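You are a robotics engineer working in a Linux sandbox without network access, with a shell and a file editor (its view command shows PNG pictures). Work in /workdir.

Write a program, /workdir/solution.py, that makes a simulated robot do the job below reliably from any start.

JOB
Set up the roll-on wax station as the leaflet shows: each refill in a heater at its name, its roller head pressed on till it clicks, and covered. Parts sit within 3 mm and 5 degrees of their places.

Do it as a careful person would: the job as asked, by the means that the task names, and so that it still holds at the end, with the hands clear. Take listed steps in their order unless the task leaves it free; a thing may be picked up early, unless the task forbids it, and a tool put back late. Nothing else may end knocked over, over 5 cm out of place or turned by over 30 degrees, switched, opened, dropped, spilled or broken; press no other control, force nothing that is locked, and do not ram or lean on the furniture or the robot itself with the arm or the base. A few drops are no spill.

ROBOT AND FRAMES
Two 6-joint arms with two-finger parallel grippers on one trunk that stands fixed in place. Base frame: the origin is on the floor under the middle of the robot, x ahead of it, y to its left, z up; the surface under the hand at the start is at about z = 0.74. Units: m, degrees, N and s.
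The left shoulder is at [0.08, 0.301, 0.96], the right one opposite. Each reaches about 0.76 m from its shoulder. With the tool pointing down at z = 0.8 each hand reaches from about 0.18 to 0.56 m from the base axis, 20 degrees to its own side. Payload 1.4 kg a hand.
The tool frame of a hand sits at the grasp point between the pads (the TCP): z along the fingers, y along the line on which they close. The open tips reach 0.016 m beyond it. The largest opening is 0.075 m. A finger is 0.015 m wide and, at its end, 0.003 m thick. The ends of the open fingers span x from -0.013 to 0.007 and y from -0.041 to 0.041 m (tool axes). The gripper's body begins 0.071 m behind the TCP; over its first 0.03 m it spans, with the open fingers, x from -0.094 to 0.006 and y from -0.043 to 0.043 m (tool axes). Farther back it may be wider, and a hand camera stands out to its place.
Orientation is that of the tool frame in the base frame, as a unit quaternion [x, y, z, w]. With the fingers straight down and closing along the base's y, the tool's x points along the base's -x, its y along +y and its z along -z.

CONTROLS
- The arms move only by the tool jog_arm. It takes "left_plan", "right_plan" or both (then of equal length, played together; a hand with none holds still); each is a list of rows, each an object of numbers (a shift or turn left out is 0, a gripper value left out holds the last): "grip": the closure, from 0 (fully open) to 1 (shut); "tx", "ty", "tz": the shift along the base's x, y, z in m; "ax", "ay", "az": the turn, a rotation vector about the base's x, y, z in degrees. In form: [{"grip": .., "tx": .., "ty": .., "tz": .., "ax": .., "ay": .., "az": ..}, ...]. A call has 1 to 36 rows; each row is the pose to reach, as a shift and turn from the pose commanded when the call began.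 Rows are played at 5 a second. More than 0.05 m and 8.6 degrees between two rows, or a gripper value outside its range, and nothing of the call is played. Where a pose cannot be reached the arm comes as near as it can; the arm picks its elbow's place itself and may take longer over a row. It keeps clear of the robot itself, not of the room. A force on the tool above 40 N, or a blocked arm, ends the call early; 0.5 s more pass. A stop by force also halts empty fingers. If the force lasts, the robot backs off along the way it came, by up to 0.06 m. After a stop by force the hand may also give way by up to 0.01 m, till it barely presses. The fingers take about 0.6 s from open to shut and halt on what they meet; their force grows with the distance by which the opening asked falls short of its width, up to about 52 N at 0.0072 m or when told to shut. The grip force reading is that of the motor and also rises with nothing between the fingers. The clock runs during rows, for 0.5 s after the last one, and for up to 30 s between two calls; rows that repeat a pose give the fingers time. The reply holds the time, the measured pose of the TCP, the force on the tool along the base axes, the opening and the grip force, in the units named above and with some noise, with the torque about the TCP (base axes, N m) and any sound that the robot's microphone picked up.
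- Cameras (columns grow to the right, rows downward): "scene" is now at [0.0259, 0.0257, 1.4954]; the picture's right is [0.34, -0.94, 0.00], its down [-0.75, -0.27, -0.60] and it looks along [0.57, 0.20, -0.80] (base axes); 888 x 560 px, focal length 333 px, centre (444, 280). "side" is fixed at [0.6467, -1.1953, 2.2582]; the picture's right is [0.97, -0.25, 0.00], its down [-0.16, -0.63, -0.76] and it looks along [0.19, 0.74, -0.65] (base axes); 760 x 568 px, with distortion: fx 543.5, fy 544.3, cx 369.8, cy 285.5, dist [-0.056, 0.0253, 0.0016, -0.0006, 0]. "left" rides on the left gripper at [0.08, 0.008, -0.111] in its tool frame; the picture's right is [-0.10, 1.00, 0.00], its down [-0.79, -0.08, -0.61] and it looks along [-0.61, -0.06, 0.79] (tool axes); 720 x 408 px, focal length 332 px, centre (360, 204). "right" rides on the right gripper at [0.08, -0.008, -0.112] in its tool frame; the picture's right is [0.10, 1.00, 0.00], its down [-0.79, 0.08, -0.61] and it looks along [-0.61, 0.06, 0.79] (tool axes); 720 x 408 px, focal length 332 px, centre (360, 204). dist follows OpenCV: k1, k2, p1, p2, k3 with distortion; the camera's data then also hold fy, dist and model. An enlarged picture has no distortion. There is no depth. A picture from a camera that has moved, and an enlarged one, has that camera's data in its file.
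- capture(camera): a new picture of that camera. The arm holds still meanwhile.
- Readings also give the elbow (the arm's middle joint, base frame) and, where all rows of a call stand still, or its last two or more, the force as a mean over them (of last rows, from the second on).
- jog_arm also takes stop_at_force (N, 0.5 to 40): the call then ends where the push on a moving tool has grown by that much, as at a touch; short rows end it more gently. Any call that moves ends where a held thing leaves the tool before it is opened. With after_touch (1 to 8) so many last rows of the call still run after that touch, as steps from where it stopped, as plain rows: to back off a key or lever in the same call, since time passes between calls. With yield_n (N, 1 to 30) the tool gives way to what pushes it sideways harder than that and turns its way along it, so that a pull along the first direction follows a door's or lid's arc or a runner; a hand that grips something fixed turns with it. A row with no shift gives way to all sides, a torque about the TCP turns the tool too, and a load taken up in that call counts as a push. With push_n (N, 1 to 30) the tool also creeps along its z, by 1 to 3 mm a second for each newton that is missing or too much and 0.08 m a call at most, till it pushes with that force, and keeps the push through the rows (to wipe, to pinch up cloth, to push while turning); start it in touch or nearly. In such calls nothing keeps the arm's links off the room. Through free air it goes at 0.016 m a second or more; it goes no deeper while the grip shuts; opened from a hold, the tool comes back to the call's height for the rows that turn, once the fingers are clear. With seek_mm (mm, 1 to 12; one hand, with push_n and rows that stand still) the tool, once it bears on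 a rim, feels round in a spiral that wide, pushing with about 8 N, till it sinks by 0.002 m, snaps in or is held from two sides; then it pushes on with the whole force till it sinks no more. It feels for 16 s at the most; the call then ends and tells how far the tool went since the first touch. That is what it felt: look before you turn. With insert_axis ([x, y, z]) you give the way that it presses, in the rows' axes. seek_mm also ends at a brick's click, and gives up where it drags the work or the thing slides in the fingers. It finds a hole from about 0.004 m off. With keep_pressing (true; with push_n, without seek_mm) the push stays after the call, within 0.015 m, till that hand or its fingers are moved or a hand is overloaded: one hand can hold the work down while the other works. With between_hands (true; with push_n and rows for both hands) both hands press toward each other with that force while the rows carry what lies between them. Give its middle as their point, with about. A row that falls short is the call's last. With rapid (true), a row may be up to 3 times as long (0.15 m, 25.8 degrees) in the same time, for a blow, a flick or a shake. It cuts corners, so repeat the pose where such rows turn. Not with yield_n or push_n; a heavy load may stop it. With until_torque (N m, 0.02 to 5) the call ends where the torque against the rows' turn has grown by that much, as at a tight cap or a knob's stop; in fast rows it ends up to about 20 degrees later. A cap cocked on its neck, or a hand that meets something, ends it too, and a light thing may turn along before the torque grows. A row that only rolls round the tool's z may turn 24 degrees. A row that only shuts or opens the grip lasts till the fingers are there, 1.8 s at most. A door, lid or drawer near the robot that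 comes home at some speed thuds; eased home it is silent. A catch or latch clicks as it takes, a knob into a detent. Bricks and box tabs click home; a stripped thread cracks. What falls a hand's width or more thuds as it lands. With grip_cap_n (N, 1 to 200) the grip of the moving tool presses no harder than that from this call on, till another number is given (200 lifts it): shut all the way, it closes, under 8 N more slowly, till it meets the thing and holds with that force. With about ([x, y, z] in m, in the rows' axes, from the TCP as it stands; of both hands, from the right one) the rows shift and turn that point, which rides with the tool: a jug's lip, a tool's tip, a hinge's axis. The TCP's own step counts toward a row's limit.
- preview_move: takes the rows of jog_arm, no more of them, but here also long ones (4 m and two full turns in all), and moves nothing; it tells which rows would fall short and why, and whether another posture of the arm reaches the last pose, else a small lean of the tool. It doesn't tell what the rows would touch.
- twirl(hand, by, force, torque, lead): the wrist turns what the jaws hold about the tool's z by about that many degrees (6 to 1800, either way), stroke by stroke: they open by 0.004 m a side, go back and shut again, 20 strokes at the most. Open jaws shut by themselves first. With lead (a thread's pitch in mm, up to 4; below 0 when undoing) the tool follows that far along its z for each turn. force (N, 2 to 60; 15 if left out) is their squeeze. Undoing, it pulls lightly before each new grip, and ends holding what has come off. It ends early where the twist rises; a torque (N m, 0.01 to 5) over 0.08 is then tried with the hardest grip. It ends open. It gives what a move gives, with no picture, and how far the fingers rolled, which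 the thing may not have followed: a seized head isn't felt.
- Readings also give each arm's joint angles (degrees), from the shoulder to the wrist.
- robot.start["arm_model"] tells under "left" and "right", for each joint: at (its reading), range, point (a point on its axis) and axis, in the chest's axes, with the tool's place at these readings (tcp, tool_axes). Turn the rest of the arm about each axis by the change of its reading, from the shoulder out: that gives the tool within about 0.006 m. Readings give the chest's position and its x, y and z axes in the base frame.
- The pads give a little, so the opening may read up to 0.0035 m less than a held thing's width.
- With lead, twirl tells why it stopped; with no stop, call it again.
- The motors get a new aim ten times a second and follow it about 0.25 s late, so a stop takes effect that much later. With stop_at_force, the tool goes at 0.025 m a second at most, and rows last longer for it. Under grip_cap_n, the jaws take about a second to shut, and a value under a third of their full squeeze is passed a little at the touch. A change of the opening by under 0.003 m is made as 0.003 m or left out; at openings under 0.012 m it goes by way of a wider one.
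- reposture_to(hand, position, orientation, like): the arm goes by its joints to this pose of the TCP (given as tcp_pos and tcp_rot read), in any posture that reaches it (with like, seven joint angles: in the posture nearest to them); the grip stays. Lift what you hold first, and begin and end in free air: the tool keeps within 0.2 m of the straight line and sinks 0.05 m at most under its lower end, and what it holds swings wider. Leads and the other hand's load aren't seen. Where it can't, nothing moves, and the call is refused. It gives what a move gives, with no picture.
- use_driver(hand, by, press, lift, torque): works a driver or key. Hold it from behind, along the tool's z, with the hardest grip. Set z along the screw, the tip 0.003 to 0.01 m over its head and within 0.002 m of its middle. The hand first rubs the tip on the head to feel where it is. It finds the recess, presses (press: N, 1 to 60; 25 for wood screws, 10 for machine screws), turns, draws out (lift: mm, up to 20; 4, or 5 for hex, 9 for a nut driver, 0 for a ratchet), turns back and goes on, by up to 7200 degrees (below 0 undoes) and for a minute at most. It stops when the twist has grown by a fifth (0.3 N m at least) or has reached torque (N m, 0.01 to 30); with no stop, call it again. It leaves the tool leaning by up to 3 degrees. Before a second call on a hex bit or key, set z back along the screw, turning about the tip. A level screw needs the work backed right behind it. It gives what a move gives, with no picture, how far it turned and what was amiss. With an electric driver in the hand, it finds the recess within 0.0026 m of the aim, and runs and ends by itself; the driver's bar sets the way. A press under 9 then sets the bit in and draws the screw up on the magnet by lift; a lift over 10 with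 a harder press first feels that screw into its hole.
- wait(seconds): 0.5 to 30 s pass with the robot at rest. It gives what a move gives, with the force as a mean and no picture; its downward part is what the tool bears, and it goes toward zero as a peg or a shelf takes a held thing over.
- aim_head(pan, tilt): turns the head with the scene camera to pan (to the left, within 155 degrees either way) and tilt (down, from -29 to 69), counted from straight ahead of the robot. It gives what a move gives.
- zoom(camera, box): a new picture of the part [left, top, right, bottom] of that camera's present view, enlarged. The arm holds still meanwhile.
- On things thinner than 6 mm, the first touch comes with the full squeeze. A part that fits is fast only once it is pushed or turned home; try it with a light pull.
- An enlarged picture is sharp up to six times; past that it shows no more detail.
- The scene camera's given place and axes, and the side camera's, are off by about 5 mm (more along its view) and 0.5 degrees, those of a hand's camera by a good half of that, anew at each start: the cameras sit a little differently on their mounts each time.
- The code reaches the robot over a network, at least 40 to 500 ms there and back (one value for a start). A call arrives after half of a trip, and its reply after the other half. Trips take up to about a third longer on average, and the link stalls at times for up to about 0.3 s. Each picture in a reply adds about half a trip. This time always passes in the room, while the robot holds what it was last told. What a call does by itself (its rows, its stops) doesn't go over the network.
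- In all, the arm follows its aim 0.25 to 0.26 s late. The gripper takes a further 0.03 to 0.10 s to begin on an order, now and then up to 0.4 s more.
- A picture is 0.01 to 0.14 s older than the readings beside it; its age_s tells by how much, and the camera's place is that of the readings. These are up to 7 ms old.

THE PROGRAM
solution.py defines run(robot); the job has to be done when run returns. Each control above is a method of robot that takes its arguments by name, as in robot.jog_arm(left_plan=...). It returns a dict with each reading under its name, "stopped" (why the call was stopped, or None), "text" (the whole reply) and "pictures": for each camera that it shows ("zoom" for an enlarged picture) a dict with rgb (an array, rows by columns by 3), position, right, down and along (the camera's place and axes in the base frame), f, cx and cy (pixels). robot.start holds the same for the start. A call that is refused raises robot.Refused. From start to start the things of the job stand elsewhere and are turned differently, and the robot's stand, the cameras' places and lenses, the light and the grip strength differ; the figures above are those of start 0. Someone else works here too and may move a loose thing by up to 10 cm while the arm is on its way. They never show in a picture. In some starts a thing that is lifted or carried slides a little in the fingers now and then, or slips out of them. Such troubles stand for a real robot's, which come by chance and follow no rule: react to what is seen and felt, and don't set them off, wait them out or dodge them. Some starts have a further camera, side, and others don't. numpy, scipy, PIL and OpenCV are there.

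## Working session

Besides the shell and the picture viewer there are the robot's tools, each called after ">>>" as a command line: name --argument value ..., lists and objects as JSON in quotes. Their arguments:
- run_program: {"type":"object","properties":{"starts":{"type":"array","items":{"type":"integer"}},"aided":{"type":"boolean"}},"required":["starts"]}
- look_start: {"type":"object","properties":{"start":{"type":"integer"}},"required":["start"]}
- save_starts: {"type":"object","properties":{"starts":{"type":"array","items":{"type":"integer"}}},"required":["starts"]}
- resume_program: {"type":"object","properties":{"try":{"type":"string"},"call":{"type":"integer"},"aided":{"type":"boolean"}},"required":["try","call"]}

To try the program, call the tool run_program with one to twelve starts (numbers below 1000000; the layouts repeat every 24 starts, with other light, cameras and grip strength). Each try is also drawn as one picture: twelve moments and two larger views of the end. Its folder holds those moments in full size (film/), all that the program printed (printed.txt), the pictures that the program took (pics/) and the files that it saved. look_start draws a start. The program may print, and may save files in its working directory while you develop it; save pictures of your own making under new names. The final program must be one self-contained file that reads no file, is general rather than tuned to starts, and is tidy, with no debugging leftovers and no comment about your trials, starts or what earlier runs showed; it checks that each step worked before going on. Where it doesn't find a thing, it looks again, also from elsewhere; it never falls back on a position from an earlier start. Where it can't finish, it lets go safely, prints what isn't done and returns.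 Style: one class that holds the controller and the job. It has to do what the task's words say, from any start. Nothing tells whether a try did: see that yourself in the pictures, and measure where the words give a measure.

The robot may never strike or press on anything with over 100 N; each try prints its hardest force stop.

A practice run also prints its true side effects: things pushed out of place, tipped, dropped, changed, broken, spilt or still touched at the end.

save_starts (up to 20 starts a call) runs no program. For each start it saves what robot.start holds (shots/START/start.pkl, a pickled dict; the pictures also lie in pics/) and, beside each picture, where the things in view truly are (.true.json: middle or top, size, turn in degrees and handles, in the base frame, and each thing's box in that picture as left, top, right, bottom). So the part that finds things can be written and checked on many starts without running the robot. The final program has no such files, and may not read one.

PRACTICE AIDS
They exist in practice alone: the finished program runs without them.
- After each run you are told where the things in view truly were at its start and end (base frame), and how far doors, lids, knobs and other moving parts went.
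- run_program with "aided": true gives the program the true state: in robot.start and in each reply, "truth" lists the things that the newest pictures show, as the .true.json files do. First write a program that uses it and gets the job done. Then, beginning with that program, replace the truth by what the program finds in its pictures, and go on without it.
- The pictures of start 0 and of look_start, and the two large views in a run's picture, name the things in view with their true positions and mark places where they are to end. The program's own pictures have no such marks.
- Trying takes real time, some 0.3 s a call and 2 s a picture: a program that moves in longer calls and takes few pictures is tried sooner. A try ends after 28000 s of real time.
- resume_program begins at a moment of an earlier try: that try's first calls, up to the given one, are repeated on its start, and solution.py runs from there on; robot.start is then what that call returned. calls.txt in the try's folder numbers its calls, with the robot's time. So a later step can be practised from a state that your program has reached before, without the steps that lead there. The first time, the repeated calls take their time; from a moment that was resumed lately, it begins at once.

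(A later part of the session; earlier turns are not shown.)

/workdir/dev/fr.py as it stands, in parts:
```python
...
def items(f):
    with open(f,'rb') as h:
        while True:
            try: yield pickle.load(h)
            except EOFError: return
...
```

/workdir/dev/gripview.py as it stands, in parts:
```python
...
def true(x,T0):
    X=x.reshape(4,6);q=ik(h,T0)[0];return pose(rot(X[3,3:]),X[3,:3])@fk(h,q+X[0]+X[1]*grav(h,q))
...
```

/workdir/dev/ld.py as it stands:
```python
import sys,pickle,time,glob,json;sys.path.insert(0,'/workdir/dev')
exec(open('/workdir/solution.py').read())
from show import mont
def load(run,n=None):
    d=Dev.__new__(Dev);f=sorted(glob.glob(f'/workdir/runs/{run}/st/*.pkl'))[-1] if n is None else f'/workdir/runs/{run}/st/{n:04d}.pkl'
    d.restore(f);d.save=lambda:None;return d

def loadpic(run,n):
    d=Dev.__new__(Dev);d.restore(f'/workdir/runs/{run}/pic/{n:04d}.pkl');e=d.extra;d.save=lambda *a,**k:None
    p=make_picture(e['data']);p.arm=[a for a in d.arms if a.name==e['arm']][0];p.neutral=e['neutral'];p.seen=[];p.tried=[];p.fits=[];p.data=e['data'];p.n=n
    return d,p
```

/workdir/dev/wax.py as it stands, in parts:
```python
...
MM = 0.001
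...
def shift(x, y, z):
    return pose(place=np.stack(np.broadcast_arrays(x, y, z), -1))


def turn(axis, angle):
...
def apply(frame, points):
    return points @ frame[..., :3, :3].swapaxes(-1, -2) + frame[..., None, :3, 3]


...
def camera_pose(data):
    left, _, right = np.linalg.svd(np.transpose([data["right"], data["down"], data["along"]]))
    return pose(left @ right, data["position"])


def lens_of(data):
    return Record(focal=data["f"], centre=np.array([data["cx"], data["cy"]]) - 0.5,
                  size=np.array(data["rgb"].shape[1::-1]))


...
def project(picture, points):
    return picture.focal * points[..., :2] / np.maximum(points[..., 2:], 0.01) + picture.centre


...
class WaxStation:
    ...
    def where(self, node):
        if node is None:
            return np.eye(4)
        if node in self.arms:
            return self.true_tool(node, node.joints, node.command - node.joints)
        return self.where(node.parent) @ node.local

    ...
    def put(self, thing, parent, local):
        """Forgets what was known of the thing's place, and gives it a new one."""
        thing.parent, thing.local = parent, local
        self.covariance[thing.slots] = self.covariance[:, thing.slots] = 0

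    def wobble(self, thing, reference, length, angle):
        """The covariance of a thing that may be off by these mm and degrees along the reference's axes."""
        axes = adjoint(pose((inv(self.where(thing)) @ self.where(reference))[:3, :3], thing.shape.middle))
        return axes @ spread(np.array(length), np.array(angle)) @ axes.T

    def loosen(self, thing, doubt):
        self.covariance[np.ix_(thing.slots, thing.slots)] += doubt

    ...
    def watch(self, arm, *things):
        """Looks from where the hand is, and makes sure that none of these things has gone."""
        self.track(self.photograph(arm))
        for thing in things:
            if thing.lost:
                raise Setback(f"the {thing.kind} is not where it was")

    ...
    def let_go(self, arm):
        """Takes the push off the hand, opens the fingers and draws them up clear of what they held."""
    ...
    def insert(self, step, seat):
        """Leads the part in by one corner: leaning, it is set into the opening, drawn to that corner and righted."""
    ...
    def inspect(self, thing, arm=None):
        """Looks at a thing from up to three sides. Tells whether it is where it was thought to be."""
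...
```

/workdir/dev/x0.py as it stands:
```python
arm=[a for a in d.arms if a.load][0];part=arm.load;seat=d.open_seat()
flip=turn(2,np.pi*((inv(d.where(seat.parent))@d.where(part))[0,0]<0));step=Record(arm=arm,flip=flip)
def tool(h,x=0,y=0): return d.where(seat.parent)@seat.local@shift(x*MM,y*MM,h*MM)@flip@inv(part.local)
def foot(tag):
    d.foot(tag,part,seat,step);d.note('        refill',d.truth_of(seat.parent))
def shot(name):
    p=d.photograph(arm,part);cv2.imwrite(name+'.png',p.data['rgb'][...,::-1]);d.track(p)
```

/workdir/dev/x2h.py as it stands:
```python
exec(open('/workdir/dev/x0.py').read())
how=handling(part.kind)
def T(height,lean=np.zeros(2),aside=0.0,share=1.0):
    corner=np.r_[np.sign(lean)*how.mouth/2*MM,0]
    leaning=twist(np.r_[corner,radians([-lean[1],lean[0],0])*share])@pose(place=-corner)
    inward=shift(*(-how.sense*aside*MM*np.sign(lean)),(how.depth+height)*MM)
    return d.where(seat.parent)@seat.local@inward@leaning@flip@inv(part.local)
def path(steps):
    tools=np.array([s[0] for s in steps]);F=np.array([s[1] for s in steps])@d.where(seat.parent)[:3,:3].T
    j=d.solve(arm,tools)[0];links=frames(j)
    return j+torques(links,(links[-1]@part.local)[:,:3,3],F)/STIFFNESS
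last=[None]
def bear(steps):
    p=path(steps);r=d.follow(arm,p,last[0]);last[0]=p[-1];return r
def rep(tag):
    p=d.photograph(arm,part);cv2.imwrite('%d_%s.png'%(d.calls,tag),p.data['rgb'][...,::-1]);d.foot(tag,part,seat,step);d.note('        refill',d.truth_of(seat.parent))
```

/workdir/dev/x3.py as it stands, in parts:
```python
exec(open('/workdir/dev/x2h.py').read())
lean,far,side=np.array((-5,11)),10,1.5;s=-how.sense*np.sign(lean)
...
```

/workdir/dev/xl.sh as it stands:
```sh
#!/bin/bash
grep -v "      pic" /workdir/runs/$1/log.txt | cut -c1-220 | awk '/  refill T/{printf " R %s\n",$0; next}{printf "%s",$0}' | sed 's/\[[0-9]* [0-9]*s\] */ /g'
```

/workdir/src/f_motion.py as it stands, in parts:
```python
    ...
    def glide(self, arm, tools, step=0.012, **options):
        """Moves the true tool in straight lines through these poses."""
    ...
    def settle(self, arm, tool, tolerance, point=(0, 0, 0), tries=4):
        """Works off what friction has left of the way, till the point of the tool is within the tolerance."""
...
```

View /tmp/m.png

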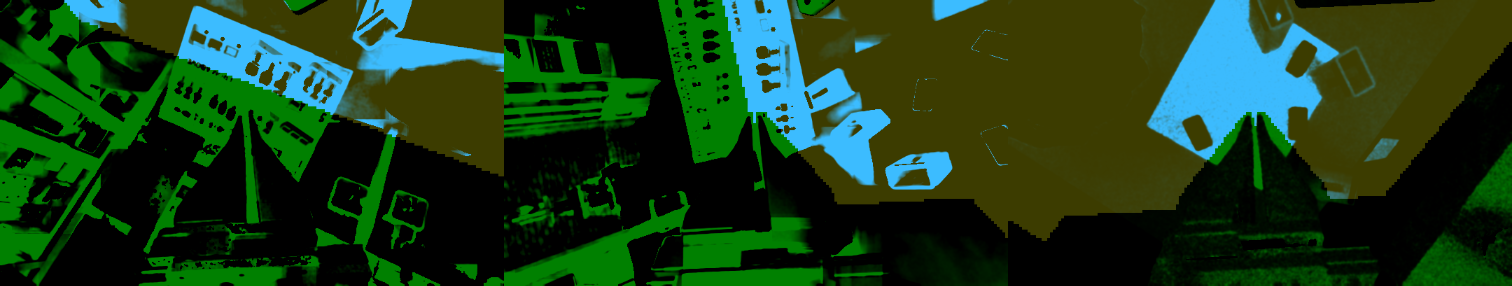

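```bash
cd /workdir
cat > dev/x4.py <<'E'
exec(open('/workdir/dev/x2h.py').read())
def Rx(a,h=-5): return d.where(seat.parent)@seat.local@shift(0,0,(7+h)*MM)@turn(0,radians(a))@flip@inv(part.local)
lean,far,side=np.array((-5,11)),10,1.5;s=-how.sense*np.sign(lean)
d.glide(arm,[T(20)]);d.watch(arm);d.glide(arm,[T(12,lean,3)]);d.watch(arm);d.settle(arm,T(10,lean,3),(1.2,1.2,5),part.local[:3,3]);last[0]=None
bear([(T(h,lean,3),(0,0,-f)) for h,f in((6,0),(2,0),(-1,0),(-2.5,.7),(-3,1.5))]
 +[(T(-4,lean,3-(3+far)*u),(*(-s*side*u),-1.5)) for u in np.linspace(0,1,9)[1:]]
 +[(T(-7+3*u,lean,-far,u),(*(-s*side),-1.5)) for u in np.linspace(1,0,7)[1:]]
 +[(T(-7,lean,-far*u,0),(*(-s*side*u),-2.5)) for u in np.linspace(1,0,7)[1:]]);rep('centre')
for a,F in ((0,8),(6,8),(-6,8),(-6,12),(-6,14),(-6,16),(-6,18),(-6,22),(-3,22),(0,22),(3,22)):
    r=bear([(Rx(a),(0,0,-F))]*3);rep('a%d_%d'%(a,F))
bear([(T(-7),(0,0,-F*u)) for u in (.6,.3,.1,0,0)]);rep('eased')
d.let_go(arm);d.put(part,seat.parent,seat.local@flip);d.loosen(part,d.wobble(part,part,(.7,.7,.4),.5));d.inspect(part,arm);rep('after')
E
echo "/workdir/runs/014_start0/pic/0410.pkl /workdir/dev/x4.py" > dev/resume.txt
```

```text
(no output)
```

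>>> resume_program --try "014_start0" --call 410 --aided true

```text
start 0: the program ran to its end; ended at 770 s after 39 calls; force stops 0; side effects: none; picture: runs/021_start0/film.png
truly, at the start (base frame, m): wax heater dock middle [0.486, 0.042, 0.759], turned -8.0 degrees; heater sleeve middle [0.493, 0.363, 0.798], turned -71.0 degrees; honey wax refill middle [0.501, -0.137, 0.807], turned -88.0 degrees; roller cover middle [0.362, 0.498, 0.76], turned -136.0 degrees; heater sleeve middle [0.39, 0.268, 0.798], turned -162.0 degrees; rose wax refill middle [0.547, -0.212, 0.807], turned -93.0 degrees; roller cover middle [0.36, 0.444, 0.76], turned 39.0 degrees; heater sleeve middle [0.581, 0.348, 0.798], turned 172.0 degrees; aloe wax refill middle [0.491, -0.288, 0.807], turned -84.0 degrees; roller cover middle [0.413, 0.35, 0.76], turned -91.0 degrees; wide roller head middle [0.343, -0.241, 0.751], turned 76.0 degrees; medium roller head middle [0.395, -0.14, 0.759], turned 75.0 degrees; narrow roller head middle [0.451, -0.196, 0.759], turned 83.0 degrees; right wax station board middle [0.492, -0.209, 0.748], turned -93.0 degrees; left wax station board middle [0.475, 0.403, 0.744], turned -80.0 degrees
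truly, at the end (base frame, m): wax heater dock middle [0.486, 0.042, 0.759], turned -8.0 degrees; heater sleeve middle [0.402, 0.059, 0.804], turned 172.0 degrees; honey wax refill middle [0.402, 0.058, 0.825], turned -8.0 degrees; roller cover middle [0.362, 0.498, 0.76], turned -136.0 degrees; heater sleeve middle [0.572, 0.036, 0.804], turned 172.0 degrees; rose wax refill middle [0.486, 0.048, 0.825], turned -9.0 degrees; roller cover middle [0.36, 0.444, 0.76], turned 39.0 degrees; heater sleeve middle [0.486, 0.048, 0.804], turned 171.0 degrees; aloe wax refill middle [0.572, 0.037, 0.825], turned -8.0 degrees; roller cover middle [0.413, 0.35, 0.76], turned -91.0 degrees; wide roller head middle [0.343, -0.241, 0.751], turned 76.0 degrees; medium roller head middle [0.395, -0.14, 0.759], turned 75.0 degrees; narrow roller head middle [0.572, 0.036, 0.893], turned 173.0 degrees; wax station leaflet middle [0.76, 0.132, 0.873], turned -86.0 degrees; right wax station board middle [0.492, -0.209, 0.748], turned -93.0 degrees; left wax station board middle [0.475, 0.403, 0.744], turned -80.0 degrees
[449 769s] end [2, 2, 2] cpu 2.4
```

```bash
cd /workdir && dev/xl.sh 021_start0 | sed 's/lag \[[^]]*\]//'
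```

```text
 centre [ 0.4 -3.9  3.7] [-0.5  0.5  0.3]  T[0.572, 0.041, 0.898] y173 t1 R  refill T[0.571, 0.038, 0.826] y-8 t3
 a0_8 [-0.5  2.1  0.1] [ 0.2 -0.4 -0.1]  T[0.571, 0.037, 0.897] y173 t1 R  refill T[0.571, 0.036, 0.825] y-8 t0
 a6_8 [ 0.1  2.1 -0. ] [ 5.8 -1.   0.1]  T[0.572, 0.038, 0.896] y173 t7 R  refill T[0.571, 0.036, 0.825] y-8 t0
 a-6_8 [0.1 2.6 0. ] [-5.8 -1.  -0.2]  T[0.571, 0.034, 0.895] y173 t5 R  refill T[0.571, 0.035, 0.825] y-8 t0
 a-6_12 [ 1.1  4.  -4.2] [-5.5 -1.1 -0.3]  T[0.571, 0.034, 0.894] y173 t5 R  refill T[0.571, 0.035, 0.825] y-8 t0
 a-6_14 [ 0.8  4.3 -4.9] [-5.4 -1.2 -0.3]  T[0.571, 0.034, 0.894] y173 t5 R  refill T[0.571, 0.035, 0.825] y-8 t0
 TEXT ['heard: snap'] {'heard': 'snap'} a-6_16 [ 2.4  2.5 -5.9] [-5.3 -1.  -0. ]  T[0.571, 0.034, 0.894] y173 t5 R  refill T[0.571, 0.035, 0.825] y-8 t0
 a-6_18 [ 2.9  3.1 -7.1] [-5.2 -1.2 -0.1]  T[0.571, 0.034, 0.894] y173 t5 R  refill T[0.571, 0.035, 0.825] y-8 t0
 a-6_22 [  4.5   2.8 -10.7] [-4.9 -1.6  0. ]  T[0.572, 0.034, 0.894] y173 t5 R  refill T[0.571, 0.036, 0.825] y-8 t0
 a-3_22 [  3.4   2.9 -10.3] [-2.4 -1.6  0.1]  T[0.572, 0.036, 0.893] y173 t3 R  refill T[0.572, 0.036, 0.825] y-8 t0
 a0_22 [  3.2   2.4 -10.6] [ 0.6 -1.5  0.2]  T[0.573, 0.037, 0.893] y173 t0 R  refill T[0.572, 0.037, 0.825] y-8 t1
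 a3_22 [  3.3   2.9 -10.9] [ 3.5 -1.5  0.4]  T[0.572, 0.037, 0.893] y174 t1 R  refill T[0.572, 0.037, 0.825] y-8 t1
 eased [-1.1  2.1 -0.3] [-0.1 -0.1 -0.2]  T[0.572, 0.034, 0.893] y173 t1 R  refill T[0.572, 0.036, 0.826] y-8 t1
 after [-0.8 -0.7  0. ] [ 0.   0.1 -0.3]  T[0.572, 0.036, 0.893] y173 t0 R  refill T[0.572, 0.037, 0.825] y-8 t0
 end [2, 2, 2] cpu 2.4
```

```bash
cd /workdir
cat > dev/p3.py <<'E'
import sys;sys.path.insert(0,'/workdir/dev')
from ld import *
ims=[]
for s in range(12):
  best=None
  for s2 in (s,s+24):
    st=pickle.load(open(f'/workdir/shots/{s2}/start.pkl','rb'))
    for cam,data in st['pictures'].items():
        f=glob.glob(f'/workdir/shots/{s2}/pics/*{cam}*.true.json')
        if not f: continue
        j=json.load(open(f[0]));T=[t for t in (j if isinstance(j,list) else j['things']) if 'dock' in t['name']]
        if not T or cam!='scene': continue
        P=shift(*T[0]['centre'])@turn(2,radians(T[0]['yaw']));V=inv(camera_pose(data))@P;q=data['f']/V[2,3]
        if best is None or q>best[0]:best=(q,data,V)
  q,data,V=best;c=np.array([[-.15,.07,.019],[.15,.07,.019],[.15,-.07,.019],[-.15,-.07,.019]])
  H=cv2.getPerspectiveTransform(project(lens_of(data),apply(V,c)).astype('f4'),np.float32([[0,0],[360,0],[360,168],[0,168]]))
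  ims.append(cv2.warpPerspective(data['rgb'],H,(360,168),flags=cv2.INTER_CUBIC))
cv2.imwrite('/tmp/m.png',np.vstack([np.hstack(ims[i:i+4]) for i in(0,4,8)])[...,::-1])
E
python3 dev/p3.py
```

```text
(no output)
```

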